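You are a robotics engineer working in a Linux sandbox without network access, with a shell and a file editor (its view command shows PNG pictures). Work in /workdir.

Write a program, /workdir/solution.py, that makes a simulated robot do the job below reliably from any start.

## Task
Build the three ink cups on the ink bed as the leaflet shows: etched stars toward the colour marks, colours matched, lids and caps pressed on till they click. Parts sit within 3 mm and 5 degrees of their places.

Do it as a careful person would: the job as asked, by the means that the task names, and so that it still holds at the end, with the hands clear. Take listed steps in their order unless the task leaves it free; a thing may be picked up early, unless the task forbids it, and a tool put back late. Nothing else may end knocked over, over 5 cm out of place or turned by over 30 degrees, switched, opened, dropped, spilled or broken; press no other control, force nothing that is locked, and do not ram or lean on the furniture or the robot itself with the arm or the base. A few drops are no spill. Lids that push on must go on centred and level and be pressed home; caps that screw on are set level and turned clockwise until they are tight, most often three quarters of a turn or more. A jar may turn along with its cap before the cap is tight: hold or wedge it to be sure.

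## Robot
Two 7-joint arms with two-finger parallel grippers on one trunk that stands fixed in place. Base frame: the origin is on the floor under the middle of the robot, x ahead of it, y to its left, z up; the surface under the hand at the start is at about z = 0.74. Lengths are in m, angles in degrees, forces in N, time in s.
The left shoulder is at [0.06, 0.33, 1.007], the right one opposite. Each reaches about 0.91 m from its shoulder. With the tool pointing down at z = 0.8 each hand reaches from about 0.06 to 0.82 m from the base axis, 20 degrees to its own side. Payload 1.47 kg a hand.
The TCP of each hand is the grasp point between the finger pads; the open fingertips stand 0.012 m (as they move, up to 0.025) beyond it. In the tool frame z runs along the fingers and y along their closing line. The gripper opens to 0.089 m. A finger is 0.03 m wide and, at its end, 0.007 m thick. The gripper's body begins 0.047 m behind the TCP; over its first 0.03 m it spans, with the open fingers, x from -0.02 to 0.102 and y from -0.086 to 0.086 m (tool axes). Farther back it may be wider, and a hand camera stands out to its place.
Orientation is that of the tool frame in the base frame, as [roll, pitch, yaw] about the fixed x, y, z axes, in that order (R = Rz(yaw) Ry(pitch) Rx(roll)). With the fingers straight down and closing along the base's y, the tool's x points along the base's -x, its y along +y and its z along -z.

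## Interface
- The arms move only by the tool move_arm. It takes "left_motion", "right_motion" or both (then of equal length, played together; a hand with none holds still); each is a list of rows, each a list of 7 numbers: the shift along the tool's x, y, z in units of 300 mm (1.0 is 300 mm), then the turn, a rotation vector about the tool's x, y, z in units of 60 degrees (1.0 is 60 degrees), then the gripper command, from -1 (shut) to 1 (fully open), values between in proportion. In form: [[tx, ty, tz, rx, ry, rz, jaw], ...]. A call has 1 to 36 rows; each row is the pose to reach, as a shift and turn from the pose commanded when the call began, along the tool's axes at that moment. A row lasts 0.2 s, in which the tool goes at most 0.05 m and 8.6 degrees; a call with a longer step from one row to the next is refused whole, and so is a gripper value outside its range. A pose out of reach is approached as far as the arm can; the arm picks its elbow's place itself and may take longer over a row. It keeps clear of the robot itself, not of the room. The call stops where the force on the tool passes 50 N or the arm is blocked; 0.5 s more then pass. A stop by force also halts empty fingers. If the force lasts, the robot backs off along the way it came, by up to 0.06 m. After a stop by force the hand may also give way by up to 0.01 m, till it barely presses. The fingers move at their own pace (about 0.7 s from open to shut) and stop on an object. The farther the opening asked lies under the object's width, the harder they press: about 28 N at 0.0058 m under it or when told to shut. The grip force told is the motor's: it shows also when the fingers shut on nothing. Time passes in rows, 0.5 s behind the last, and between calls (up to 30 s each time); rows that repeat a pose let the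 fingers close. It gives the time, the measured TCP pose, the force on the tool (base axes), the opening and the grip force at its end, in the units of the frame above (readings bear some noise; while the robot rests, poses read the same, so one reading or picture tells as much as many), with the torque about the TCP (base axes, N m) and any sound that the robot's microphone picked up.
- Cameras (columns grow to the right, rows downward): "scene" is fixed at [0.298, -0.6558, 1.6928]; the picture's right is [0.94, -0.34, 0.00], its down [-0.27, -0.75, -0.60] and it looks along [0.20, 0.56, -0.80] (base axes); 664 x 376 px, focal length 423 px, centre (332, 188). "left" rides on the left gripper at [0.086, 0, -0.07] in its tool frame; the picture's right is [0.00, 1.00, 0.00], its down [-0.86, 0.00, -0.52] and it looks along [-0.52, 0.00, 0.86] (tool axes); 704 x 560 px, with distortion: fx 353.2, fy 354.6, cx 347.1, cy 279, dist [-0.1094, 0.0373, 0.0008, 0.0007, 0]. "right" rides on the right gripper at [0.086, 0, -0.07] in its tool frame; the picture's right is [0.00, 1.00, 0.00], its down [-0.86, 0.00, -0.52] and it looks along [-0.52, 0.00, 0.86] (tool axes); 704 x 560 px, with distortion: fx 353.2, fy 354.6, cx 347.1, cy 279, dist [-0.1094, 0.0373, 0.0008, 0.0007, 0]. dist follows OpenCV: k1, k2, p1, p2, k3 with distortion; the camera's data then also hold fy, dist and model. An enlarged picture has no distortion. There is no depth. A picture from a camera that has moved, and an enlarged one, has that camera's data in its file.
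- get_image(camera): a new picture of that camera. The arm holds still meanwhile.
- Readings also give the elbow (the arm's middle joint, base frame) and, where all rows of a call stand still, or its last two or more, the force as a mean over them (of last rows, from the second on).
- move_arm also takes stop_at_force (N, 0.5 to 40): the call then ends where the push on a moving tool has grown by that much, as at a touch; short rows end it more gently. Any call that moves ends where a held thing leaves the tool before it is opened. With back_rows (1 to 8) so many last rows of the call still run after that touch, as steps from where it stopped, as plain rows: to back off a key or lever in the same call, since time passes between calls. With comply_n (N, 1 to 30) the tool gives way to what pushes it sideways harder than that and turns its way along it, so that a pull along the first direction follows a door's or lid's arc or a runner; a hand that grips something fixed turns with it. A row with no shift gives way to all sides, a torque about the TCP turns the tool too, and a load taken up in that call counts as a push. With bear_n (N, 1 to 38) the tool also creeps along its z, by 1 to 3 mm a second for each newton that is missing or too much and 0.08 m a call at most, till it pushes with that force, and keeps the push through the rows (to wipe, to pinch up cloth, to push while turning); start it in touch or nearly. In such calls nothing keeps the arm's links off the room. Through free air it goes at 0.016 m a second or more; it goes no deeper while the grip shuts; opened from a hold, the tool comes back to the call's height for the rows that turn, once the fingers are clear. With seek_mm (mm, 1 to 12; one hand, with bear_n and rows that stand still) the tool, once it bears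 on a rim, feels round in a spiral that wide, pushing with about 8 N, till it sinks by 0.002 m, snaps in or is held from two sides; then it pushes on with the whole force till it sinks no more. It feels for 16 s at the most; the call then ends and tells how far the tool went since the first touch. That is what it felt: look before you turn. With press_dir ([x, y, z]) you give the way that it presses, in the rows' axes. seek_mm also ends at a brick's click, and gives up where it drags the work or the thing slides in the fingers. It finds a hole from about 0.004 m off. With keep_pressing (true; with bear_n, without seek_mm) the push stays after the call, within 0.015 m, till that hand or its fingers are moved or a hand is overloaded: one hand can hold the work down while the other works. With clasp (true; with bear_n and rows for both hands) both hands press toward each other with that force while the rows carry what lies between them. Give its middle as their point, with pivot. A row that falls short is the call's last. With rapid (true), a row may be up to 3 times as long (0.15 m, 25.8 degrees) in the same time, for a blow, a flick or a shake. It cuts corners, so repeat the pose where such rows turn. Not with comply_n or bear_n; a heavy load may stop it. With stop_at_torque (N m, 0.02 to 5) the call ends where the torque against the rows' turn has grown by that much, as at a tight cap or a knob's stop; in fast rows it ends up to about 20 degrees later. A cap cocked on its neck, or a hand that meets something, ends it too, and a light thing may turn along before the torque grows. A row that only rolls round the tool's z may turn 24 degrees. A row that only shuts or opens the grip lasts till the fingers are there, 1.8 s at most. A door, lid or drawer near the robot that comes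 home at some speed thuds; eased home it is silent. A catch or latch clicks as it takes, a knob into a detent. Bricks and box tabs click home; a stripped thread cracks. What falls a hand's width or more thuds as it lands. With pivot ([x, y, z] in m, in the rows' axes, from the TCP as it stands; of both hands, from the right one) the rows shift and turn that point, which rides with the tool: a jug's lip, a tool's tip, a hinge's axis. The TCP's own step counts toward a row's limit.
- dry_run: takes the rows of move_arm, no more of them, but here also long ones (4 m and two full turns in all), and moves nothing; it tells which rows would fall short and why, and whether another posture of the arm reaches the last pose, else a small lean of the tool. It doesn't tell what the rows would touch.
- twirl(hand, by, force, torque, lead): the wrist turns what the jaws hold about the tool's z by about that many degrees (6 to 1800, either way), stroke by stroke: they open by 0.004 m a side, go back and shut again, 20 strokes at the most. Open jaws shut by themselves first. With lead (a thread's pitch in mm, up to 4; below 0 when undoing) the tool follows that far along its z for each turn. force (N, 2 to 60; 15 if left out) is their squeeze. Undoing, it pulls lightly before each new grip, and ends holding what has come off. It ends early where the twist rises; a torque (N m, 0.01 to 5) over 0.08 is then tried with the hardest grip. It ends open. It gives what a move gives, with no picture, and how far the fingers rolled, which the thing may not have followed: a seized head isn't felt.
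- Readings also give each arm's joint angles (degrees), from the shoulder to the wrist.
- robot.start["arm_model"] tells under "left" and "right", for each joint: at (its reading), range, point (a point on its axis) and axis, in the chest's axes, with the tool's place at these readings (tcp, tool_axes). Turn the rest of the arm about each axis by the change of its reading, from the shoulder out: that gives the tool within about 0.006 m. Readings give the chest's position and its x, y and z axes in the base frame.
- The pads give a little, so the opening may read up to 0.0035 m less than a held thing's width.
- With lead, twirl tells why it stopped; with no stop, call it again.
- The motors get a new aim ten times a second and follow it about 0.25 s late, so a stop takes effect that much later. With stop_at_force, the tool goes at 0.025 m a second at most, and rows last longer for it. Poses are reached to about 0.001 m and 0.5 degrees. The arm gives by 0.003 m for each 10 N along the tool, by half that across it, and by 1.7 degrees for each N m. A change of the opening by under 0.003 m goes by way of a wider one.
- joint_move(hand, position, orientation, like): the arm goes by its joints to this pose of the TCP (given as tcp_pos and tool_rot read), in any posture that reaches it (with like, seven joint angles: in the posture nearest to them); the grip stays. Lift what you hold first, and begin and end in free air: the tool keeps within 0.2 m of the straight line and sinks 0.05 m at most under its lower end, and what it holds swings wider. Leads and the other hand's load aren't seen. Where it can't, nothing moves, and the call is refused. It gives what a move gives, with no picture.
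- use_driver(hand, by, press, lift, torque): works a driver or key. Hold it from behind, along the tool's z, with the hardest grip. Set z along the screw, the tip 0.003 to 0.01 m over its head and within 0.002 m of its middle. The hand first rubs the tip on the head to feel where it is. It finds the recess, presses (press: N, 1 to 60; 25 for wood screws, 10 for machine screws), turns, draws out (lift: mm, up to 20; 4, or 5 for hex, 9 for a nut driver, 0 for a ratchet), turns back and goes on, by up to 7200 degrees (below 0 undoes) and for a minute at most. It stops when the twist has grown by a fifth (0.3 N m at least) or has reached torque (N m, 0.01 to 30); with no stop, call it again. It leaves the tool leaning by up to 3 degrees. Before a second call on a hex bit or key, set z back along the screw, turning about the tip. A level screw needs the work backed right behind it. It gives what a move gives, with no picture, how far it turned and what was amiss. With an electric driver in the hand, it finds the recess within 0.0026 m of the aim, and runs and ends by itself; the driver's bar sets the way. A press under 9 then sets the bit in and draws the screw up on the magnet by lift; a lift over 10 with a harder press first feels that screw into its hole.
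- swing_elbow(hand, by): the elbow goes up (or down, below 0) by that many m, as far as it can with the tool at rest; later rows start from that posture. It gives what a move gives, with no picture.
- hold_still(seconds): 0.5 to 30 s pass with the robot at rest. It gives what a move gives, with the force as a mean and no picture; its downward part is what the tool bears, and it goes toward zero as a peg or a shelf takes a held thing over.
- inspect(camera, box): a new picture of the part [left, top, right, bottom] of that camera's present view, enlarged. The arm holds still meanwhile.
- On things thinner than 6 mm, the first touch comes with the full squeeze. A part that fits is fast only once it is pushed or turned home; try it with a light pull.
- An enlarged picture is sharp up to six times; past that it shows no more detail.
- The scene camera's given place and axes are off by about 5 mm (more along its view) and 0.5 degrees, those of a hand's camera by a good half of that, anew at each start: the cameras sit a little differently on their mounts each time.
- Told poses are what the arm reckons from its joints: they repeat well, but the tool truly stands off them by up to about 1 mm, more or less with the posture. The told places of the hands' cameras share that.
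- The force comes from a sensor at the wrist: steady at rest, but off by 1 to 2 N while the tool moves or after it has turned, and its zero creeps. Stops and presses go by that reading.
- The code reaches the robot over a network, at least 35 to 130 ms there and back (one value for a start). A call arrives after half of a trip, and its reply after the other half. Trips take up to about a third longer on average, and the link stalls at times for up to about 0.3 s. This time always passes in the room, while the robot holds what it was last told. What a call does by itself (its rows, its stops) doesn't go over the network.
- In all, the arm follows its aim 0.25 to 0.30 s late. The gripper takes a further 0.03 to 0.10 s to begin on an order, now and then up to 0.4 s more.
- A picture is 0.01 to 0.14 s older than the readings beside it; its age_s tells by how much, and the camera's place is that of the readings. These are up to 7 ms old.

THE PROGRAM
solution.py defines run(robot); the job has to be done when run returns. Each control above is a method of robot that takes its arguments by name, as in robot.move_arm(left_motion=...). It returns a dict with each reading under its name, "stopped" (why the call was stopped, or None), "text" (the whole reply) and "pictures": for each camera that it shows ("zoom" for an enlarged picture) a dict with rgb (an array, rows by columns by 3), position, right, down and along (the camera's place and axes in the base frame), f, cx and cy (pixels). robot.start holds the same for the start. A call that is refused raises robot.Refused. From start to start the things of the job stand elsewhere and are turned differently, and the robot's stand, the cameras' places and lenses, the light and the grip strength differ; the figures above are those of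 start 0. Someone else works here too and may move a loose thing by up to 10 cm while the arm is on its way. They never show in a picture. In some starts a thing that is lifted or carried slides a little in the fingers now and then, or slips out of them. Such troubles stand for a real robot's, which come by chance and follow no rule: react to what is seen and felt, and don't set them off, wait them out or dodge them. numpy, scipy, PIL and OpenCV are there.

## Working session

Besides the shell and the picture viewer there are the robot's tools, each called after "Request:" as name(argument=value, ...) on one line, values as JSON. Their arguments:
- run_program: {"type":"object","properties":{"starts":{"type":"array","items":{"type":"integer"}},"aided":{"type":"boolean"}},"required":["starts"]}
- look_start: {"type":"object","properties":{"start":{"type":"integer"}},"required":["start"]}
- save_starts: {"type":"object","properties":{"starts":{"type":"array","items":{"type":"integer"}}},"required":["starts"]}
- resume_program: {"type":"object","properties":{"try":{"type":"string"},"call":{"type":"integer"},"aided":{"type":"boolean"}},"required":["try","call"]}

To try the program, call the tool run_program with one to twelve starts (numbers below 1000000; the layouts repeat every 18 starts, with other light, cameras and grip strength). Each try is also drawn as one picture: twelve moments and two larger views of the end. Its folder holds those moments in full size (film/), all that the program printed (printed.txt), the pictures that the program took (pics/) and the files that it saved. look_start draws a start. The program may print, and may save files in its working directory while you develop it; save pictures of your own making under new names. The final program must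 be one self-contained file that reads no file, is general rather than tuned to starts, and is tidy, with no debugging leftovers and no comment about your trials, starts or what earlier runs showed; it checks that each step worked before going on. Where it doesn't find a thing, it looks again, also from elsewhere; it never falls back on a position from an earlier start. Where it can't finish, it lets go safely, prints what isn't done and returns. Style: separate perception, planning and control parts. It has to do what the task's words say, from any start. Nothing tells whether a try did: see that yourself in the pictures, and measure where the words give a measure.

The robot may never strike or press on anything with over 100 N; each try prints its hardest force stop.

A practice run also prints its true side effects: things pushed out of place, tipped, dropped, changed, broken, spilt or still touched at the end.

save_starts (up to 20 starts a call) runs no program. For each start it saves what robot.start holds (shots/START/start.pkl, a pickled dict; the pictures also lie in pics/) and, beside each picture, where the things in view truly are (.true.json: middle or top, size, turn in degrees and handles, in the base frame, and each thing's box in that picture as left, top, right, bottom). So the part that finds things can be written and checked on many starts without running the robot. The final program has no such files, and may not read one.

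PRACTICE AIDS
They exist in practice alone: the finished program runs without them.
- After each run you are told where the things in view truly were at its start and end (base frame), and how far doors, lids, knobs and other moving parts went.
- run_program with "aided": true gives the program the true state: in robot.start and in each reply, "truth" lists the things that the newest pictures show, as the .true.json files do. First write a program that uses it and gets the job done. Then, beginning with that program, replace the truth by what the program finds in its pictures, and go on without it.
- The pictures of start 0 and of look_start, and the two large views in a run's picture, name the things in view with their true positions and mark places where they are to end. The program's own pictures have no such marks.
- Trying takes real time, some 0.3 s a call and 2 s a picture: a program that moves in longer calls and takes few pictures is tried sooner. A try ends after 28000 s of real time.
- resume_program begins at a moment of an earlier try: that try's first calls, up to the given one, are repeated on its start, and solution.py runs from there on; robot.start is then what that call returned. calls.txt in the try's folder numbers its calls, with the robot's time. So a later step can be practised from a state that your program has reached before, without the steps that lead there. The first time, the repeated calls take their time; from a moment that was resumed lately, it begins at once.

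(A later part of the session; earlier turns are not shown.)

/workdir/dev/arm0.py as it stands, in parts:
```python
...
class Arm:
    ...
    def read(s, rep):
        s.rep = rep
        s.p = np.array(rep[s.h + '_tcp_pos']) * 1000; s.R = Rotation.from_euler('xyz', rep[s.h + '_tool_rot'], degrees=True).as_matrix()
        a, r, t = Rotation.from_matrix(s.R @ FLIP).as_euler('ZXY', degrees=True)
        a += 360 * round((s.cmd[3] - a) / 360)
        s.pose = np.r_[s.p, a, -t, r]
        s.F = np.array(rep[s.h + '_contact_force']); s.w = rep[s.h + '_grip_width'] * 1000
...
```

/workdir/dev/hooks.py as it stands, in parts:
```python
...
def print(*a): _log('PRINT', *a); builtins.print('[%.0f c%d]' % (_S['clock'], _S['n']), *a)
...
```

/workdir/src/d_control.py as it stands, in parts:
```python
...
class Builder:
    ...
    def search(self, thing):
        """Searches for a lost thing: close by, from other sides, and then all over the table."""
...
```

Request:
run_program(starts=[6,7,8,9,10,11,12,13,14,15,16,17], aided=true)

```text
start 6: the program ran to its end; ended at 915 s after 417 calls; force stops 0; side effects: none; picture: runs/026_start6/film.png
truly, at the start (base frame, m): etched plate middle [0.39, 0.419, 0.745], turned -6.0 degrees; etched plate middle [0.58, 0.305, 0.745], turned 85.0 degrees; etched plate middle [0.461, 0.15, 0.745], turned -153.0 degrees; cup frame middle [0.771, 0.019, 0.75], turned -91.0 degrees; doctor ring middle [0.428, 0.308, 0.746], turned -175.0 degrees; doctor ring middle [0.678, 0.345, 0.746], turned 94.0 degrees; doctor ring middle [0.745, 0.484, 0.746], turned 51.0 degrees; cup barrel middle [0.839, 0.405, 0.761], turned -161.0 degrees; cup barrel middle [0.714, 0.231, 0.761], turned -127.0 degrees; cup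 barrel middle [0.753, 0.343, 0.761], turned 17.0 degrees; magnet core middle [0.452, 0.007, 0.767], turned 45.0 degrees; magnet core middle [0.516, -0.186, 0.767], turned 1.0 degrees; magnet core middle [0.736, -0.254, 0.767], turned -170.0 degrees; cup lid middle [0.601, -0.49, 0.755], turned 163.0 degrees; cup lid middle [0.84, -0.288, 0.755], turned -86.0 degrees; cup lid middle [0.642, -0.374, 0.755], turned 74.0 degrees
truly, at the end (base frame, m): etched plate middle [0.65, 0.0, 0.761], turned -90.0 degrees; etched plate middle [0.65, 0.088, 0.761], turned -91.0 degrees; etched plate middle [0.65, -0.088, 0.761], turned -90.0 degrees; cup frame middle [0.674, -0.001, 0.777], turned -90.0 degrees; doctor ring middle [0.671, -0.001, 0.772], turned -166.0 degrees; doctor ring middle [0.671, -0.089, 0.772], turned 90.0 degrees; doctor ring middle [0.671, 0.088, 0.772], turned 35.0 degrees; cup barrel middle [0.671, 0.087, 0.793], turned 179.0 degrees; cup barrel middle [0.672, -0.001, 0.793], turned -142.0 degrees; cup barrel middle [0.671, -0.089, 0.793], turned -12.0 degrees; cup lid middle [0.671, 0.087, 0.824], turned -151.0 degrees; cup lid middle [0.672, -0.001, 0.824], turned -52.0 degrees; cup lid middle [0.671, -0.089, 0.824], turned 101.0 degrees; filler cap middle [0.671, 0.087, 0.841], turned 134.0 degrees; filler cap middle [0.672, -0.001, 0.841], turned -115.0 degrees; filler cap middle [0.671, -0.089, 0.841], turned -125.0 degrees
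[187 c90] Trying again: the plate slipped out of the fingers.
[219 c103] Trying again: the plate slipped out of the fingers.
[437 c201] Trying again: the yellow barrel sits badly in the fingers.
[915 c417] All three ink cups are built.

start 7: the program ran to its end; ended at 726 s after 365 calls; force stops 0; side effects: none; picture: runs/026_start7/film.png
truly, at the start (base frame, m): etched plate middle [0.426, 0.309, 0.745], turned 28.0 degrees; etched plate middle [0.562, 0.294, 0.745], turned 107.0 degrees; etched plate middle [0.685, 0.527, 0.745], turned -15.0 degrees; cup frame middle [0.798, 0.0, 0.75], turned -90.0 degrees; doctor ring middle [0.448, 0.094, 0.746], turned -118.0 degrees; doctor ring middle [0.63, 0.392, 0.746], turned -95.0 degrees; doctor ring middle [0.517, 0.462, 0.746], turned 19.0 degrees; cup barrel middle [0.814, 0.201, 0.761], turned 15.0 degrees; cup barrel middle [0.749, 0.336, 0.761], turned -111.0 degrees; cup barrel middle [0.928, 0.345, 0.761], turned 4.0 degrees; magnet core middle [0.65, -0.473, 0.767], turned -46.0 degrees; magnet core middle [0.702, -0.358, 0.767], turned -48.0 degrees; magnet core middle [0.7, -0.233, 0.767], turned 16.0 degrees; cup lid middle [0.364, -0.383, 0.755], turned -5.0 degrees; cup lid middle [0.439, -0.198, 0.755], turned 158.0 degrees; cup lid middle [0.904, -0.413, 0.755], turned 79.0 degrees
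truly, at the end (base frame, m): etched plate middle [0.65, 0.0, 0.761], turned -89.0 degrees; etched plate middle [0.65, 0.088, 0.761], turned -90.0 degrees; etched plate middle [0.65, -0.087, 0.761], turned -90.0 degrees; cup frame middle [0.672, 0.0, 0.777], turned -90.0 degrees; doctor ring middle [0.668, -0.088, 0.772], turned -147.0 degrees; doctor ring middle [0.669, 0.0, 0.772], turned -111.0 degrees; doctor ring middle [0.669, 0.088, 0.772], turned -18.0 degrees; cup barrel middle [0.668, 0.088, 0.793], turned 4.0 degrees; cup barrel middle [0.668, 0.0, 0.793], turned -136.0 degrees; cup barrel middle [0.668, -0.088, 0.793], turned -22.0 degrees; cup lid middle [0.668, 0.088, 0.824], turned -89.0 degrees; cup lid middle [0.668, 0.0, 0.824], turned 163.0 degrees; cup lid middle [0.668, -0.088, 0.824], turned 114.0 degrees; filler cap middle [0.668, 0.088, 0.841], turned -165.0 degrees; filler cap middle [0.668, -0.088, 0.841], turned 64.0 degrees; filler cap middle [0.668, 0.0, 0.841], turned -25.0 degrees
[726 c365] All three ink cups are built.

start 8: the program ran to its end; ended at 771 s after 395 calls; force stops 0; side effects: none; picture: runs/026_start8/film.png
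truly, at the start (base frame, m): etched plate middle [0.656, 0.4, 0.745], turned -76.0 degrees; etched plate middle [0.561, 0.24, 0.745], turned 75.0 degrees; etched plate middle [0.491, 0.15, 0.745], turned -95.0 degrees; cup frame middle [0.783, -0.183, 0.75], turned -83.0 degrees; doctor ring middle [0.38, 0.111, 0.746], turned 173.0 degrees; doctor ring middle [0.489, 0.03, 0.746], turned 164.0 degrees; doctor ring middle [0.45, 0.427, 0.746], turned 112.0 degrees; cup barrel middle [0.443, 0.338, 0.761], turned -38.0 degrees; cup barrel middle [0.793, 0.327, 0.761], turned 25.0 degrees; cup barrel middle [0.79, 0.221, 0.761], turned 172.0 degrees; magnet core middle [0.366, -0.387, 0.767], turned -14.0 degrees; magnet core middle [0.551, -0.056, 0.767], turned -51.0 degrees; magnet core middle [0.539, -0.482, 0.767], turned 47.0 degrees; cup lid middle [0.659, -0.445, 0.755], turned 136.0 degrees; cup lid middle [0.562, -0.363, 0.755], turned 112.0 degrees; cup lid middle [0.399, -0.251, 0.755], turned 112.0 degrees
truly, at the end (base frame, m): etched plate middle [0.65, -0.1, 0.761], turned -90.0 degrees; etched plate middle [0.65, -0.012, 0.761], turned -90.0 degrees; etched plate middle [0.65, -0.188, 0.761], turned -90.0 degrees; cup frame middle [0.673, -0.099, 0.777], turned -90.0 degrees; doctor ring middle [0.669, -0.1, 0.772], turned 126.0 degrees; doctor ring middle [0.669, -0.188, 0.772], turned 130.0 degrees; doctor ring middle [0.669, -0.012, 0.772], turned 76.0 degrees; cup barrel middle [0.669, -0.012, 0.793], turned -70.0 degrees; cup barrel middle [0.668, -0.1, 0.793], turned 0.0 degrees; cup barrel middle [0.668, -0.188, 0.793], turned 153.0 degrees; magnet core middle [0.668, -0.012, 0.801], turned -54.0 degrees; cup lid middle [0.669, -0.012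, 0.824], turned 172.0 degrees; cup lid middle [0.668, -0.1, 0.824], turned 145.0 degrees; cup lid middle [0.668, -0.188, 0.824], turned 118.0 degrees; filler cap middle [0.668, -0.1, 0.841], turned -118.0 degrees; filler cap middle [0.668, -0.188, 0.841], turned 128.0 degrees
[309 c151] Trying again: the ring does not look seated.
[414 c206] Trying again: the fingers did not shut on the yellow barrel.
[771 c395] All three ink cups are built.

start 9: the program ran to its end; ended at 965 s after 416 calls; force stops 0; side effects: none; picture: runs/026_start9/film.png
truly, at the start (base frame, m): etched plate middle [0.479, 0.33, 0.745], turned -113.0 degrees; etched plate middle [0.581, 0.217, 0.745], turned 79.0 degrees; etched plate middle [0.86, 0.215, 0.745], turned -142.0 degrees; cup frame middle [0.807, -0.066, 0.75], turned -101.0 degrees; doctor ring middle [0.512, -0.039, 0.746], turned 88.0 degrees; doctor ring middle [0.755, 0.213, 0.746], turned 80.0 degrees; doctor ring middle [0.692, 0.083, 0.746], turned 120.0 degrees; cup barrel middle [0.603, 0.346, 0.761], turned 121.0 degrees; cup barrel middle [0.696, 0.365, 0.761], turned 67.0 degrees; cup barrel middle [0.355, 0.183, 0.761], turned 129.0 degrees; magnet core middle [0.728, -0.445, 0.767], turned 152.0 degrees; magnet core middle [0.461, -0.58, 0.767], turned -5.0 degrees; magnet core middle [0.539, -0.374, 0.767], turned 83.0 degrees; cup lid middle [0.839, -0.297, 0.755], turned 66.0 degrees; cup lid middle [0.682, -0.315, 0.755], turned -180.0 degrees; cup lid middle [0.447, -0.186, 0.755], turned 178.0 degrees
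truly, at the end (base frame, m): etched plate middle [0.65, -0.1, 0.761], turned -90.0 degrees; etched plate middle [0.65, -0.188, 0.761], turned -90.0 degrees; etched plate middle [0.65, -0.012, 0.761], turned -90.0 degrees; cup frame middle [0.673, -0.1, 0.777], turned -90.0 degrees; doctor ring middle [0.669, -0.188, 0.772], turned 77.0 degrees; doctor ring middle [0.669, -0.099, 0.772], turned 81.0 degrees; doctor ring middle [0.669, -0.011, 0.772], turned -142.0 degrees; cup barrel middle [0.668, -0.011, 0.793], turned 105.0 degrees; cup barrel middle [0.668, -0.099, 0.793], turned 41.0 degrees; cup barrel middle [0.668, -0.188, 0.793], turned 93.0 degrees; cup lid middle [0.668, -0.011, 0.824], turned 84.0 degrees; cup lid middle [0.668, -0.099, 0.824], turned -108.0 degrees; cup lid middle [0.668, -0.188, 0.824], turned 176.0 degrees; filler cap middle [0.668, -0.188, 0.841], turned -56.0 degrees
[965 c416] All three ink cups are built.

start 10: the program ran to its end; ended at 782 s after 372 calls; force stops 0; side effects: none; picture: runs/026_start10/film.png
truly, at the start (base frame, m): etched plate middle [0.598, 0.485, 0.745], turned -120.0 degrees; etched plate middle [0.485, 0.36, 0.745], turned -143.0 degrees; etched plate middle [0.514, -0.053, 0.745], turned 63.0 degrees; cup frame middle [0.829, -0.033, 0.75], turned -83.0 degrees; doctor ring middle [0.461, 0.045, 0.746], turned 71.0 degrees; doctor ring middle [0.544, 0.146, 0.746], turned 120.0 degrees; doctor ring middle [0.641, 0.307, 0.746], turned -149.0 degrees; cup barrel middle [0.715, 0.209, 0.761], turned 48.0 degrees; cup barrel middle [0.715, 0.469, 0.761], turned 78.0 degrees; cup barrel middle [0.793, 0.296, 0.761], turned -96.0 degrees; magnet core middle [0.675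, -0.246, 0.767], turned 176.0 degrees; magnet core middle [0.565, -0.26, 0.767], turned -110.0 degrees; magnet core middle [0.722, -0.508, 0.767], turned 21.0 degrees; cup lid middle [0.642, -0.427, 0.755], turned 89.0 degrees; cup lid middle [0.919, -0.271, 0.755], turned 18.0 degrees; cup lid middle [0.805, -0.247, 0.755], turned 19.0 degrees
truly, at the end (base frame, m): etched plate middle [0.65, 0.088, 0.761], turned -90.0 degrees; etched plate middle [0.65, 0.0, 0.761], turned -90.0 degrees; etched plate middle [0.65, -0.088, 0.761], turned -90.0 degrees; cup frame middle [0.673, 0.001, 0.777], turned -90.0 degrees; doctor ring middle [0.67, -0.087, 0.772], turned 43.0 degrees; doctor ring middle [0.671, 0.001, 0.772], turned 147.0 degrees; doctor ring middle [0.671, 0.089, 0.772], turned -159.0 degrees; cup barrel middle [0.671, 0.09, 0.793], turned 40.0 degrees; cup barrel middle [0.671, 0.002, 0.793], turned 36.0 degrees; cup barrel middle [0.671, -0.087, 0.793], turned -124.0 degrees; cup lid middle [0.671, 0.09, 0.824], turned 132.0 degrees; cup lid middle [0.671, 0.002, 0.824], turned 34.0 degrees; cup lid middle [0.671, -0.087, 0.824], turned 35.0 degrees; filler cap middle [0.671, -0.087, 0.841], turned -95.0 degrees; filler cap middle [0.671, 0.002, 0.841], turned -134.0 degrees
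[782 c372] All three ink cups are built.

start 11: the program ran to its end; ended at 747 s after 369 calls; force stops 0; side effects: none; picture: runs/026_start11/film.png
truly, at the start (base frame, m): etched plate middle [0.767, 0.485, 0.745], turned 49.0 degrees; etched plate middle [0.889, 0.271, 0.745], turned -81.0 degrees; etched plate middle [0.464, 0.163, 0.745], turned 65.0 degrees; cup frame middle [0.787, -0.078, 0.75], turned -80.0 degrees; doctor ring middle [0.754, 0.17, 0.746], turned 2.0 degrees; doctor ring middle [0.434, 0.33, 0.746], turned -43.0 degrees; doctor ring middle [0.625, 0.451, 0.746], turned 50.0 degrees; cup barrel middle [0.572, 0.284, 0.761], turned -44.0 degrees; cup barrel middle [0.664, 0.307, 0.761], turned 159.0 degrees; cup barrel middle [0.456, 0.497, 0.761], turned -92.0 degrees; magnet core middle [0.751, -0.498, 0.767], turned 112.0 degrees; magnet core middle [0.752, -0.286, 0.767], turned 172.0 degrees; magnet core middle [0.582, -0.471, 0.767], turned 134.0 degrees; cup lid middle [0.423, -0.208, 0.755], turned 70.0 degrees; cup lid middle [0.561, -0.188, 0.755], turned 99.0 degrees; cup lid middle [0.798, -0.36, 0.755], turned -82.0 degrees
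truly, at the end (base frame, m): etched plate middle [0.65, 0.0, 0.761], turned -90.0 degrees; etched plate middle [0.65, 0.088, 0.761], turned -90.0 degrees; etched plate middle [0.65, -0.088, 0.761], turned -90.0 degrees; cup frame middle [0.673, 0.0, 0.777], turned -90.0 degrees; doctor ring middle [0.67, -0.089, 0.772], turned 11.0 degrees; doctor ring middle [0.669, -0.001, 0.772], turned -40.0 degrees; doctor ring middle [0.669, 0.087, 0.772], turned 21.0 degrees; cup barrel middle [0.669, 0.087, 0.793], turned -58.0 degrees; cup barrel middle [0.67, -0.002, 0.793], turned 139.0 degrees; cup barrel middle [0.67, -0.09, 0.793], turned -138.0 degrees; cup lid middle [0.669, 0.087, 0.824], turned 143.0 degrees; cup lid middle [0.67, -0.002, 0.824], turned 105.0 degrees; cup lid middle [0.67, -0.09, 0.824], turned -65.0 degrees; filler cap middle [0.67, -0.09, 0.841], turned 68.0 degrees; filler cap middle [0.669, 0.087, 0.841], turned 76.0 degrees; filler cap middle [0.67, -0.002, 0.841], turned -65.0 degrees
[190 c88] Trying again: the fingers did not shut on the plate.
[748 c369] All three ink cups are built.

start 12: the program ran to its end; ended at 801 s after 380 calls; force stops 0; side effects: none; picture: runs/026_start12/film.png
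truly, at the start (base frame, m): etched plate middle [0.542, 0.345, 0.745], turned -117.0 degrees; etched plate middle [0.48, 0.071, 0.745], turned 56.0 degrees; etched plate middle [0.44, 0.245, 0.745], turned -90.0 degrees; cup frame middle [0.816, -0.024, 0.75], turned -93.0 degrees; doctor ring middle [0.528, -0.109, 0.746], turned -1.0 degrees; doctor ring middle [0.476, 0.513, 0.746], turned 19.0 degrees; doctor ring middle [0.715, 0.289, 0.746], turned 34.0 degrees; cup barrel middle [0.764, 0.366, 0.761], turned 4.0 degrees; cup barrel middle [0.702, 0.47, 0.761], turned -47.0 degrees; cup barrel middle [0.609, 0.199, 0.761], turned -31.0 degrees; magnet core middle [0.499, -0.27, 0.767], turned 84.0 degrees; magnet core middle [0.439, -0.098, 0.767], turned -29.0 degrees; magnet core middle [0.657, -0.311, 0.767], turned 2.0 degrees; cup lid middle [0.61, -0.441, 0.755], turned -148.0 degrees; cup lid middle [0.703, -0.227, 0.755], turned 79.0 degrees; cup lid middle [0.786, -0.465, 0.755], turned -178.0 degrees
truly, at the end (base frame, m): etched plate middle [0.65, 0.0, 0.761], turned -90.0 degrees; etched plate middle [0.65, -0.088, 0.761], turned -90.0 degrees; etched plate middle [0.65, 0.088, 0.761], turned -90.0 degrees; cup frame middle [0.673, 0.0, 0.777], turned -90.0 degrees; doctor ring middle [0.67, -0.087, 0.772], turned -3.0 degrees; doctor ring middle [0.67, 0.089, 0.772], turned -24.0 degrees; doctor ring middle [0.67, 0.001, 0.772], turned 51.0 degrees; cup barrel middle [0.67, 0.089, 0.793], turned -19.0 degrees; cup barrel middle [0.67, 0.001, 0.793], turned -77.0 degrees; cup barrel middle [0.67, -0.087, 0.793], turned -44.0 degrees; magnet core middle [0.67, 0.002, 0.801], turned 44.0 degrees; cup lid middle [0.67, 0.089, 0.824],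 turned -108.0 degrees; cup lid middle [0.67, 0.001, 0.824], turned 111.0 degrees; cup lid middle [0.67, -0.087, 0.824], turned -150.0 degrees; filler cap middle [0.67, 0.001, 0.841], turned -48.0 degrees; filler cap middle [0.67, 0.089, 0.841], turned 79.0 degrees
[156 c73] Trying again: the fingers met something over the plate.
[801 c380] All three ink cups are built.

start 13: the program ran to its end; ended at 768 s after 371 calls; force stops 0; side effects: none; picture: runs/026_start13/film.png
truly, at the start (base frame, m): etched plate middle [0.451, 0.376, 0.745], turned 164.0 degrees; etched plate middle [0.63, 0.328, 0.745], turned 109.0 degrees; etched plate middle [0.501, 0.142, 0.745], turned -86.0 degrees; cup frame middle [0.78, 0.017, 0.75], turned -97.0 degrees; doctor ring middle [0.653, 0.221, 0.746], turned 9.0 degrees; doctor ring middle [0.511, -0.038, 0.746], turned 177.0 degrees; doctor ring middle [0.566, 0.498, 0.746], turned -176.0 degrees; cup barrel middle [0.755, 0.225, 0.761], turned 166.0 degrees; cup barrel middle [0.774, 0.306, 0.761], turned 76.0 degrees; cup barrel middle [0.758, 0.445, 0.761], turned 35.0 degrees; magnet core middle [0.642, -0.284, 0.767], turned 82.0 degrees; magnet core middle [0.793, -0.3, 0.767], turned -68.0 degrees; magnet core middle [0.669, -0.378, 0.767], turned 173.0 degrees; cup lid middle [0.783, -0.408, 0.755], turned 68.0 degrees; cup lid middle [0.429, -0.043, 0.755], turned 42.0 degrees; cup lid middle [0.818, -0.213, 0.755], turned 98.0 degrees
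truly, at the end (base frame, m): etched plate middle [0.65, 0.0, 0.761], turned -90.0 degrees; etched plate middle [0.65, 0.088, 0.761], turned -90.0 degrees; etched plate middle [0.65, -0.088, 0.761], turned -90.0 degrees; cup frame middle [0.672, -0.001, 0.777], turned -90.0 degrees; doctor ring middle [0.669, -0.001, 0.772], turned 72.0 degrees; doctor ring middle [0.669, -0.089, 0.772], turned 163.0 degrees; doctor ring middle [0.669, 0.087, 0.772], turned 155.0 degrees; cup barrel middle [0.669, 0.087, 0.793], turned 148.0 degrees; cup barrel middle [0.668, -0.001, 0.793], turned 49.0 degrees; cup barrel middle [0.669, -0.089, 0.793], turned 2.0 degrees; cup lid middle [0.669, 0.087, 0.824], turned 110.0 degrees; cup lid middle [0.668, -0.001, 0.824], turned 37.0 degrees; cup lid middle [0.669, -0.089, 0.824], turned 116.0 degrees; filler cap middle [0.668, -0.001, 0.841], turned -127.0 degrees; filler cap middle [0.669, -0.089, 0.841], turned -144.0 degrees; filler cap middle [0.669, 0.087, 0.841], turned -38.0 degrees
[174 c77] Trying again: the plate slipped out of the fingers.
[768 c371] All three ink cups are built.

start 14: the program ran to its end; ended at 726 s after 362 calls; force stops 0; side effects: none; picture: runs/026_start14/film.png
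truly, at the start (base frame, m): etched plate middle [0.461, 0.446, 0.745], turned -109.0 degrees; etched plate middle [0.555, 0.269, 0.745], turned 4.0 degrees; etched plate middle [0.504, -0.015, 0.745], turned 157.0 degrees; cup frame middle [0.773, 0.004, 0.75], turned -96.0 degrees; doctor ring middle [0.455, 0.119, 0.746], turned -36.0 degrees; doctor ring middle [0.677, 0.339, 0.746], turned 77.0 degrees; doctor ring middle [0.747, 0.502, 0.746], turned 70.0 degrees; cup barrel middle [0.821, 0.377, 0.761], turned -73.0 degrees; cup barrel middle [0.772, 0.232, 0.761], turned 54.0 degrees; cup barrel middle [0.374, 0.289, 0.761], turned 15.0 degrees; magnet core middle [0.447, -0.428, 0.767], turned 133.0 degrees; magnet core middle [0.394, -0.207, 0.767], turned 38.0 degrees; magnet core middle [0.471, -0.13, 0.767], turned -142.0 degrees; cup lid middle [0.547, -0.287, 0.755], turned -38.0 degrees; cup lid middle [0.584, -0.433, 0.755], turned -116.0 degrees; cup lid middle [0.659, -0.257, 0.755], turned -32.0 degrees
truly, at the end (base frame, m): etched plate middle [0.65, 0.089, 0.761], turned -90.0 degrees; etched plate middle [0.65, 0.0, 0.761], turned -89.0 degrees; etched plate middle [0.65, -0.088, 0.761], turned -90.0 degrees; cup frame middle [0.673, 0.001, 0.777], turned -90.0 degrees; doctor ring middle [0.67, -0.087, 0.772], turned -77.0 degrees; doctor ring middle [0.669, 0.001, 0.772], turned 73.0 degrees; doctor ring middle [0.67, 0.09, 0.772], turned 54.0 degrees; cup barrel middle [0.67, 0.09, 0.793], turned -102.0 degrees; cup barrel middle [0.67, 0.001, 0.793], turned 33.0 degrees; cup barrel middle [0.67, -0.086, 0.793], turned 102.0 degrees; magnet core middle [0.67, 0.091, 0.801], turned -118.0 degrees; cup lid middle [0.67, 0.09,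 0.824], turned -12.0 degrees; cup lid middle [0.67, 0.001, 0.824], turned -79.0 degrees; cup lid middle [0.67, -0.086, 0.824], turned -19.0 degrees; filler cap middle [0.67, 0.001, 0.841], turned -116.0 degrees; filler cap middle [0.67, 0.09, 0.841], turned 0.0 degrees
[443 c227] Trying again: the fingers did not shut on the core.
[726 c362] All three ink cups are built.

start 15: the program ran to its end; ended at 863 s after 410 calls; force stops 0; side effects: none; picture: runs/026_start15/film.png
truly, at the start (base frame, m): etched plate middle [0.47, 0.139, 0.745], turned 170.0 degrees; etched plate middle [0.636, 0.085, 0.745], turned -26.0 degrees; etched plate middle [0.491, -0.053, 0.745], turned -9.0 degrees; cup frame middle [0.78, -0.106, 0.75], turned -99.0 degrees; doctor ring middle [0.535, -0.281, 0.746], turned -170.0 degrees; doctor ring middle [0.879, 0.188, 0.746], turned 167.0 degrees; doctor ring middle [0.771, 0.132, 0.746], turned -3.0 degrees; cup barrel middle [0.638, 0.304, 0.761], turned -90.0 degrees; cup barrel middle [0.736, 0.359, 0.761], turned -49.0 degrees; cup barrel middle [0.744, 0.221, 0.761], turned 24.0 degrees; magnet core middle [0.627, -0.542, 0.767], turned 40.0 degrees; magnet core middle [0.418, -0.317, 0.767], turned -57.0 degrees; magnet core middle [0.505, -0.387, 0.767], turned 1.0 degrees; cup lid middle [0.816, -0.42, 0.755], turned -50.0 degrees; cup lid middle [0.558, -0.727, 0.755], turned 117.0 degrees; cup lid middle [0.414, -0.443, 0.755], turned -168.0 degrees
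truly, at the end (base frame, m): etched plate middle [0.65, -0.112, 0.761], turned -89.0 degrees; etched plate middle [0.65, -0.2, 0.761], turned -90.0 degrees; etched plate middle [0.65, -0.288, 0.761], turned -90.0 degrees; cup frame middle [0.673, -0.199, 0.777], turned -90.0 degrees; doctor ring middle [0.67, -0.287, 0.772], turned -158.0 degrees; doctor ring middle [0.67, -0.11, 0.772], turned 167.0 degrees; doctor ring middle [0.669, -0.2, 0.772], turned -53.0 degrees; cup barrel middle [0.67, -0.11, 0.793], turned -127.0 degrees; cup barrel middle [0.67, -0.199, 0.793], turned -96.0 degrees; cup barrel middle [0.671, -0.286, 0.793], turned -24.0 degrees; magnet core middle [0.67, -0.199, 0.801], turned -47.0 degrees; cup lid middle [0.67, -0.11, 0.824], turned -21.0 degrees; cup lid middle [0.67, -0.199, 0.824], turned 174.0 degrees; cup lid middle [0.671, -0.286, 0.824], turned -145.0 degrees; filler cap middle [0.67, -0.11, 0.841], turned 145.0 degrees; filler cap middle [0.67, -0.199, 0.841], turned -101.0 degrees
[862 c410] All three ink cups are built.

start 16: the program ran to its end; ended at 875 s after 390 calls; force stops 0; side effects: none; picture: runs/026_start16/film.png
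truly, at the start (base frame, m): etched plate middle [0.612, 0.277, 0.745], turned -88.0 degrees; etched plate middle [0.682, 0.158, 0.745], turned 92.0 degrees; etched plate middle [0.467, -0.092, 0.745], turned -19.0 degrees; cup frame middle [0.8, -0.115, 0.75], turned -93.0 degrees; doctor ring middle [0.753, 0.402, 0.746], turned 47.0 degrees; doctor ring middle [0.793, 0.232, 0.746], turned 90.0 degrees; doctor ring middle [0.585, 0.088, 0.746], turned 104.0 degrees; cup barrel middle [0.447, 0.078, 0.761], turned -18.0 degrees; cup barrel middle [0.606, 0.41, 0.761], turned 95.0 degrees; cup barrel middle [0.804, 0.116, 0.761], turned 68.0 degrees; magnet core middle [0.435, -0.551, 0.767], turned -159.0 degrees; magnet core middle [0.881, -0.407, 0.767], turned -60.0 degrees; magnet core middle [0.737, -0.378, 0.767], turned -165.0 degrees; cup lid middle [0.664, -0.572, 0.755], turned 138.0 degrees; cup lid middle [0.361, -0.228, 0.755], turned 9.0 degrees; cup lid middle [0.644, -0.345, 0.755], turned 130.0 degrees
truly, at the end (base frame, m): etched plate middle [0.65, -0.1, 0.761], turned -90.0 degrees; etched plate middle [0.65, -0.012, 0.761], turned -90.0 degrees; etched plate middle [0.65, -0.188, 0.761], turned -89.0 degrees; cup frame middle [0.674, -0.1, 0.777], turned -90.0 degrees; doctor ring middle [0.671, -0.012, 0.772], turned 40.0 degrees; doctor ring middle [0.67, -0.1, 0.772], turned 81.0 degrees; doctor ring middle [0.671, -0.188, 0.772], turned 15.0 degrees; cup barrel middle [0.671, -0.012, 0.793], turned -43.0 degrees; cup barrel middle [0.671, -0.1, 0.793], turned 46.0 degrees; cup barrel middle [0.671, -0.189, 0.793], turned 60.0 degrees; cup lid middle [0.671, -0.012, 0.824], turned -175.0 degrees; cup lid middle [0.671, -0.1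, 0.824], turned 8.0 degrees; cup lid middle [0.671, -0.189, 0.824], turned 150.0 degrees; filler cap middle [0.671, -0.1, 0.841], turned -37.0 degrees; filler cap middle [0.671, -0.012, 0.841], turned 6.0 degrees; filler cap middle [0.671, -0.189, 0.841], turned -58.0 degrees
[574 c259] Trying again: the core does not look seated.
[875 c390] All three ink cups are built.

start 17: the program ran to its end; ended at 711 s after 372 calls; force stops 0; side effects: none; picture: runs/026_start17/film.png
truly, at the start (base frame, m): etched plate middle [0.512, 0.367, 0.745], turned -4.0 degrees; etched plate middle [0.529, 0.55, 0.745], turned -75.0 degrees; etched plate middle [0.373, 0.074, 0.745], turned 1.0 degrees; cup frame middle [0.772, -0.019, 0.75], turned -83.0 degrees; doctor ring middle [0.713, 0.369, 0.746], turned 100.0 degrees; doctor ring middle [0.726, 0.181, 0.746], turned -90.0 degrees; doctor ring middle [0.727, 0.282, 0.746], turned -167.0 degrees; cup barrel middle [0.734, 0.475, 0.761], turned 25.0 degrees; cup barrel middle [0.874, 0.245, 0.761], turned -146.0 degrees; cup barrel middle [0.58, 0.206, 0.761], turned -80.0 degrees; magnet core middle [0.546, -0.228, 0.767], turned 36.0 degrees; magnet core middle [0.692, -0.379, 0.767], turned -167.0 degrees; magnet core middle [0.459, -0.109, 0.767], turned 30.0 degrees; cup lid middle [0.841, -0.441, 0.755], turned 50.0 degrees; cup lid middle [0.517, 0.017, 0.755], turned -126.0 degrees; cup lid middle [0.742, -0.292, 0.755], turned -37.0 degrees
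truly, at the end (base frame, m): etched plate middle [0.65, 0.0, 0.761], turned -90.0 degrees; etched plate middle [0.65, 0.088, 0.761], turned -90.0 degrees; etched plate middle [0.65, -0.088, 0.761], turned -90.0 degrees; cup frame middle [0.672, 0.0, 0.777], turned -90.0 degrees; doctor ring middle [0.669, 0.088, 0.772], turned 79.0 degrees; doctor ring middle [0.669, -0.088, 0.772], turned -135.0 degrees; doctor ring middle [0.669, 0.0, 0.772], turned -159.0 degrees; cup barrel middle [0.669, 0.088, 0.793], turned -6.0 degrees; cup barrel middle [0.669, 0.0, 0.793], turned -168.0 degrees; cup barrel middle [0.669, -0.089, 0.793], turned -117.0 degrees; magnet core middle [0.669, -0.001, 0.801], turned 59.0 degrees; cup lid middle [0.669, 0.088, 0.824], turned 87.0 degrees; cup lid middle [0.669, 0.0, 0.824], turned -136.0 degrees; cup lid middle [0.669, -0.089, 0.824], turned -16.0 degrees; filler cap middle [0.669, 0.0, 0.841], turned -124.0 degrees; filler cap middle [0.669, 0.088, 0.841], turned -50.0 degrees
[305 c161] Trying again: the yellow barrel slipped out of the fingers.
[524 c273] Trying again: the red lid slipped out of the fingers.
[711 c372] All three ink cups are built.
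```

```bash
cd /workdir; python3 - <<'EOF'
import re,glob,numpy as np
np.set_printoptions(suppress=True,precision=1,linewidth=200)
for s in range(6,18):
    L=open('runs/026_start%d/log.txt'%s).read().split('\n')
    bed=np.array(re.search(r' bed \[([^]]*)\]','\n'.join(L)).group(1).split(),float)
    bx=round((bed[0])/50)*50; by=round(bed[1]/100)*100
    out=[]
    for i,l in enumerate(L):
        if 'INSERTED' in l and ('cap True' in l or 'lid True' in l):
            n=L[i+1]; m=re.search(r'err \[([^]]*)\]',n); st=np.array(re.search(r'\} \[([^]]*)\]',n).group(1).split(),float)
            seat=[x for x in L[:i] if '  seat [' in x][-1]; se=np.array(re.search(r'\[([^]]*)\]',seat).group(1).split(),float)
            a=np.radians(st[3]); R=np.array([[np.cos(a),-np.sin(a)],[np.sin(a),np.cos(a)]])
            e=R@np.array(m.group(1).split(),float)[:2] if m else None
            sit=[x for x in L[i:] if 'SITS' in x][0]; si=np.array(re.search(r'\[([^]]*)\]',sit).group(1).split(),float)
            out.append('%s e%s sit%s%s'%(n.split()[3],e,si[:2],'S' if 'STOP' in n else ''))
    print(s,'bederr',bed[:2]-(bx,by),'yaw %.2f'%bed[5],' '.join(out))
EOF
grep -h mount runs/026_start{7,14,10}/log.txt | cut -c18-
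```

```text
6 bederr [0.  0.1] yaw 0.10 r e[-1.3  1.1] sit[ 1.  -0.3] r e[-1.6  0.2] sit[ 1.3 -1.1] r e[-1.4  1. ] sit[ 0.6 -1.4] r eNone sit[ 0.9 -0.5] r eNone sit[ 1.9 -1.4] r eNone sit[ 0.6 -1.2]
7 bederr [-0.6  0.3] yaw 0.00 r e[0.6 0.8] sit[-2.2  0.1] r e[1.1 1.2] sit[-2.  -0.3] r e[1.5 1.1] sit[-2.   0.4] r eNone sit[-2.4 -0.5] r eNone sit[-2.1 -0.2] r eNone sit[-2.1 -0.1]
8 bederr [-1.  0.] yaw 0.00 r e[0.4 0.2] sit[-1.9 -0.4] r e[0.8 0.6] sit[-1.9 -0.8] r e[0.5 0.3] sit[-1.4 -0.5] r eNone sit[-1.9 -0.6] r eNone sit[-2.1 -0.6] r eNone sit[-2.2 -0.9]
9 bederr [-2.1  0.2] yaw 0.00 r e[0.7 0.1] sit[-1.8  0.9] r e[0.8 0. ] sit[-1.8  1.1] r e[0.5 0.2] sit[-1.4 -0.8] r eNone sit[-2.4 -0. ] r eNone sit[-2.1  1. ] r eNone sit[-2.  -0.5]
10 bederr [0.9 0.2] yaw -0.00 r e[-1.2 -0.8] sit[0.8 2.1] r e[-1.5 -1.4] sit[1.4 0.9] r e[-1.5 -1.3] sit[0.4 1.6] r eNone sit[0.5 2. ] r eNone sit[0.4 1.2] r eNone sit[-0.6  0.8]
11 bederr [-0.4  0.5] yaw 0.00 r e[0. 2.] sit[-1.  -1.5] r e[-0.3  2.4] sit[-0.8 -1.8] r e[0.5 2.2] sit[-0.6 -1.6] r eNone sit[-1.7 -1.4] r eNone sit[-0.9 -1.6] r eNone sit[-1. -2.]
12 bederr [0.2 1.2] yaw 0.10 r e[ 0.3 -0.9] sit[0.1 1.1]S r e[ 0.2 -1. ] sit[-0.1  1.8] r e[ 0.2 -1. ] sit[-0.4  1.9] l eNone sit[-0.3  1.7] r eNone sit[-0.6  1. ] r eNone sit[-0.9  1.1]
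13 bederr [-0.8 -0.3] yaw -0.00 r e[1. 1.] sit[-1.7 -1.2] r e[-0.3  0.9] sit[-1.6 -1.1] r e[1.3 0.8] sit[-2.1 -1.1]S r eNone sit[-1.9 -1.4] r eNone sit[-2.  -1.4] r eNone sit[-1.6 -1.4]
14 bederr [0.1 0.3] yaw -0.00 r e[ 0.3 -1.3] sit[0.2 1.7] r e[-0.9 -2.3] sit[0.5 1.7] r e[-0.7 -2.4] sit[0.3 2. ]S r eNone sit[-0.4  2.4] r eNone sit[-0.5  1. ] r eNone sit[-0.3  1.4]
15 bederr [-0.7  0.7] yaw -0.10 r e[-1.2 -1.5] sit[-0.6  2. ] r e[-1.8 -2.1] sit[1.  1.5]S r e[-1.3 -2. ] sit[1.2 1.2] r eNone sit[-0.2  1.3] r eNone sit[-0.6  0.3]S r eNone sit[-0.1  1.7]
16 bederr [ 0.3 -0.5] yaw 0.00 r e[-1.6  0.1] sit[1.6 0.2] r e[-1.6 -0.4] sit[-0.4  0.3] r e[-1.8  0.3] sit[ 1.6 -1.2] r eNone sit[ 0.8 -0.6] r eNone sit[ 0.6 -0.5] r eNone sit[ 0.5 -1.2]
17 bederr [-0.4 -0.2] yaw -0.00 r e[-0.   0.8] sit[-2.1 -0. ] r e[-0.1  0.6] sit[-1.5 -0.2] r e[0.6 0.8] sit[-0.8  0.5] l eNone sit[-1. -0.] r eNone sit[-1.4 -0.5] r eNone sit[-1.  -0.5]
left mount [ 5.   1.  -4.7  0.  -0.2  0.2] shift [0.3 0.1 0.8] offset [-0.2  0.1  0.3]
right mount [-0.  -0.4 -4.6 -0.1 -0.1  0.1] shift [ 0.8 -0.3  0.2] offset [ 0.2 -0.1 -0.3]
left mount [-0.8  1.   1.5 -0.4  0.3  0.1] shift [-0.8  0.2  1.6] offset [ 0.4 -0.5  0.1]
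right mount [ 3.1 -0.4 -4.7 -0.1 -0.1 -0.1] shift [-1.5  0.9  1.1] offset [-0.4  0.5 -0.1]
left mount [-2.  -1.8 -0.2 -0.2  0.1 -0.3] shift [-1.   0.3  0.6] offset [0.6 0.4 0.4]
right mount [ 0.9 -4.4  1.2  0.1 -0.4  0.4] shift [-1.5  0.8  0.8] offset [-0.6 -0.4 -0.4]
```

```bash
cd /workdir; for s in 11 14 7; do echo == $s; grep -B9 -A6 -m1 'INSERTED lid' runs/026_start$s/log.txt | grep -v picture | sed -E "s/^ *[0-9.]+ +[0-9]+s //; s/ +/ /g; s/e[0-9]{4} dt[0-9.]+//; s/\['the .*'\]//; s/\['heard.*'\]//; s/\['stopped.*'\]//" | cut -c1-210; done
```

```text
== 11
c285 held red lid True 0.72 [ 1.4 0. -0.1 -0. -0. -0. ]
c285 seat [-1.3 -0.8 -0. 0. -0. -0.1]
c285 insert [664.6 84.9 834.9 36.6 10. 0. ]
c286 r 5 [664.7 84.5 864.4 36.6 10.2 -0.1] dev [ 0.1 -0.4 -0.5] w56.9 F [ 0.1 -0.2 -0.5] q [ 24 55 20 56 -19 61 5]  err [ 1.7 1.5 -0.4] tilt 0
c287 r 8 {'stop_at_force': 4.0} [664.4 85.1 843.6 36.6 10.2 -0.1] dev [-0.2 0.2 0.2] w56.9 F [ 0.3 -0.1 -0.2] q [ 24 56 20 58 -19 59 6]  err [ 1.3 1.4 -0.2] tilt 0
c288 r 4 {'stop_at_force': 4.0} [664.9 85.7 841.5 36.6 10.2 -0.1] dev [0.2 1. 9.6] w56.9 F [-0.1 -0.2 0.4] q [ 24 56 20 58 -19 59 6]  STOP err [ 2. 1.6 -0.3] tilt 0
c289 r 8 {'bear_n': 5} [665. 85.9 841.4 36.7 10.1 0.1] dev [ 0.4 1. -0.1] w56.9 F [-1.6 -1.1 4.5] q [ 24 56 20 57 -19 59 6]  err [ 2.2 1.7 -0.4] tilt 0
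c290 r 3 {'bear_n': 7, 'seek_mm': 3} [665.1 86.3 835.7 36.7 9.9 -0.1] dev [ 0.1 0.4 -5.7] w56.9 F [0.6 0.3 0.9] q [ 24 57 20 57 -19 59 6]  STOP  err [ 1.1 1.7 -0.1] tilt 0
c290 INSERTED lid True off [ 0.5 1.4 0.8 0. -0.1 -0.1] lean 10 dt 10.1
c291 r 1 {'stop_at_force': 4.0} [665.3 86.3 835.7 36.7 9.9 0. ] dev [-0.5 0.5 0. ] w56.9 F [-1.4 0.4 0.8] q [ 24 57 20 57 -19 59 5]  err [ 1.2 1.6 -0.1] tilt 0
c292 r 1 [666.3 85.6 835.6 36.7 9.9 0. ] dev [ 0.5 -0.2 -0.1] w68.8 F [-0.2 -0.2 0.2] q [ 24 57 20 56 -19 59 5]  
c293 r 4 [666.3 85.5 920.3 36.8 9.9 0. ] dev [ 0. -0.1 -0.3] w68.8 F [0. 0. 0.] q [ 26 55 20 47 -17 71 4]  
c294 seen red lid [669.6 88.5 808.1] 0.77 -0.0 [-1.1 -1.6]
c294 SITS red lid True [-1. -1.5 0.7 0. -0. -0. ] score 0.77 2.0
== 14
c272 held red lid True 0.68 [-1. 0. 0.1 -0. 0.2 -0. ]
c272 seat [ 0.3 1.3 0. -0. -0. 0.1]
c272 insert [669.3 88.8 834.1 35.5 9.8 0. ]
c273 r 5 [669.9 88.1 864.2 35.4 9.7 0. ] dev [ 0.6 -0.7 0. ] w56.7 F [-0.3 -0.1 -0.2] q [31 57 6 50 -6 63 1]  err [-1.1 -1.7 -1.5] tilt 0
c274 r 8 {'stop_at_force': 4.0} [669. 88.5 842.3 35.4 9.7 0.1] dev [-0.3 -0.3 -0.4] w56.7 F [ 0.3 0.1 -0.4] q [31 58 6 52 -6 60 1]  err [-0.8 -1.4 -1.4] tilt 0
c275 r 4 {'stop_at_force': 4.0} [669.5 88.8 840.4 35.4 9.7 0. ] dev [-0.2 -0.3 9.2] w56.7 F [-0.2 -0.3 0.6] q [31 58 6 52 -6 60 1]  STOP err [-1.1 -0.9 -1.3] tilt 0
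c276 r 8 {'bear_n': 5} [669.9 89.1 840.3 35.4 9.8 -0.1] dev [ 0.5 0.2 -0.1] w56.7 F [-1.7 -1.2 4.6] q [31 58 6 52 -6 60 1]  err [-1.1 -1.7 -1.4] tilt 0
c277 r 3 {'bear_n': 7, 'seek_mm': 3} [668.6 85.1 834.2 35.4 10.3 0.1] dev [-1.3 -4. -6. ] w56.7 F [-0.1 -0.3 1.1] q [31 57 6 56 -6 57 1]  STOP  err [-1.3 -1.5 -1.4] tilt 0
c277 INSERTED lid True off [-0.7 -3.7 0.1 -0.1 0.5 0.1] lean 10 dt 11.6
c278 r 1 {'stop_at_force': 4.0} [669. 86.8 834.4 35.3 10.3 -0. ] dev [ 0.2 -0.5 0.1] w56.7 F [ 0.4 -1.4 0.8] q [31 57 6 55 -6 58 2]  err [-0.5 -1.2 -1.3] tilt 0
c279 r 1 [668.7 87.2 834.1 35.3 10.3 -0. ] dev [-0.1 -0.1 -0.2] w68.7 F [-0.1 0.1 0.1] q [31 57 6 55 -6 58 2]  
c280 r 4 [669.3 87.7 919.4 35.3 10.4 0. ] dev [0.6 0.4 0.4] w68.7 F [ 0. 0.1 -0.3] q [32 55 6 45 -6 70 1]  
c281 seen red lid [670.2 88.3 807.4] 0.76 0.0 [0.2 1.7]
c281 SITS red lid True [ 0.2 1.7 0.8 -0. -0.1 0. ] score 0.76 2.0
== 7
c266 r 2 [658.7 80. 920.7 35. 10.1 0.2] dev [ 0.5 -0.3 0.3] w56.1 F [-1.3 -0.1 0. ] q [37 49 -5 55 5 66 -2]  err [ 0.6 -0.3 -0.2] tilt 0
c267 held red lid True 0.65 [ 0.3 -0. 0.2 -0. -0.5 -0. ]
c267 seat [-1.8 0.4 -0. -0. -0. -0.1]
c267 insert [664.3 86.3 835.6 35.2 10.5 0. ]
c268 r 5 [664.6 85.8 865.4 35. 10.4 -0.3] dev [ 0.4 -0.5 -0.3] w56.1 F [-1.4 -0.2 -0.2] q [37 53 -5 58 4 59 -2]  err [ 1.4 0.4 -0.7] tilt 1
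c269 r 8 {'stop_at_force': 4.0} [664.1 86. 843.9 35.3 10.3 0.1] dev [-0.1 -0.3 -0.3] w56.1 F [ 0.1 -0.2 -0.2] q [37 54 -4 59 5 57 -3]  err [ 1.3 -0.5 -0.2] tilt 0
c270 r 4 {'stop_at_force': 4.0} [664.5 86.3 841.8 35.3 10.4 0. ] dev [ 0.1 -0.2 9.1] w56.1 F [0.5 0.5 0.3] q [37 54 -4 59 4 56 -3]  STOP err [ 1. 0.1 -0.3] tilt 0
c271 r 8 {'bear_n': 5} [665.1 86.5 836.1 35.3 10.5 -0.1] dev [ 0.8 0.2 -5.7] w56.1 F [ 1.5 -0.7 4.2] q [37 55 -4 59 4 56 -3]   err [ 1.7 -0.1 -1. ] tilt 0
c271 INSERTED lid True off [ 0.9 0.2 0.4 0.1 0. -0.1] lean 10 dt 7.8
c272 r 1 {'stop_at_force': 4.0} [665.2 86.4 836.1 35.3 10.5 0. ] dev [-0.8 0.5 0. ] w56.1 F [1.1 0.1 4.4] q [37 55 -4 59 4 56 -3]  err [ 0.9 0.3 -1. ] tilt 0
c273 r 1 [665.2 86.5 835.9 35.3 10.3 -0. ] dev [-0.8 0.6 -0.2] w69.3 F [0. 0.3 0. ] q [37 55 -4 59 4 56 -3]  
c274 r 4 [664.4 86.6 917.3 35.3 10.4 0. ] dev [-0.8 0.1 -3.6] w69.3 F [ 0. -0.1 0.1] q [37 52 -4 51 4 67 -2]  
c275 r 2 [665.5 86.2 919.9 35.3 10.3 -0. ] dev [ 0.3 -0.3 -1. ] w69.3 F [-0.1 0.1 0.4] q [36 52 -4 50 4 68 -2]  
c276 seen red lid [669.4 88.3 808.6] 0.73 0.0 [-2.1 0. ]
```

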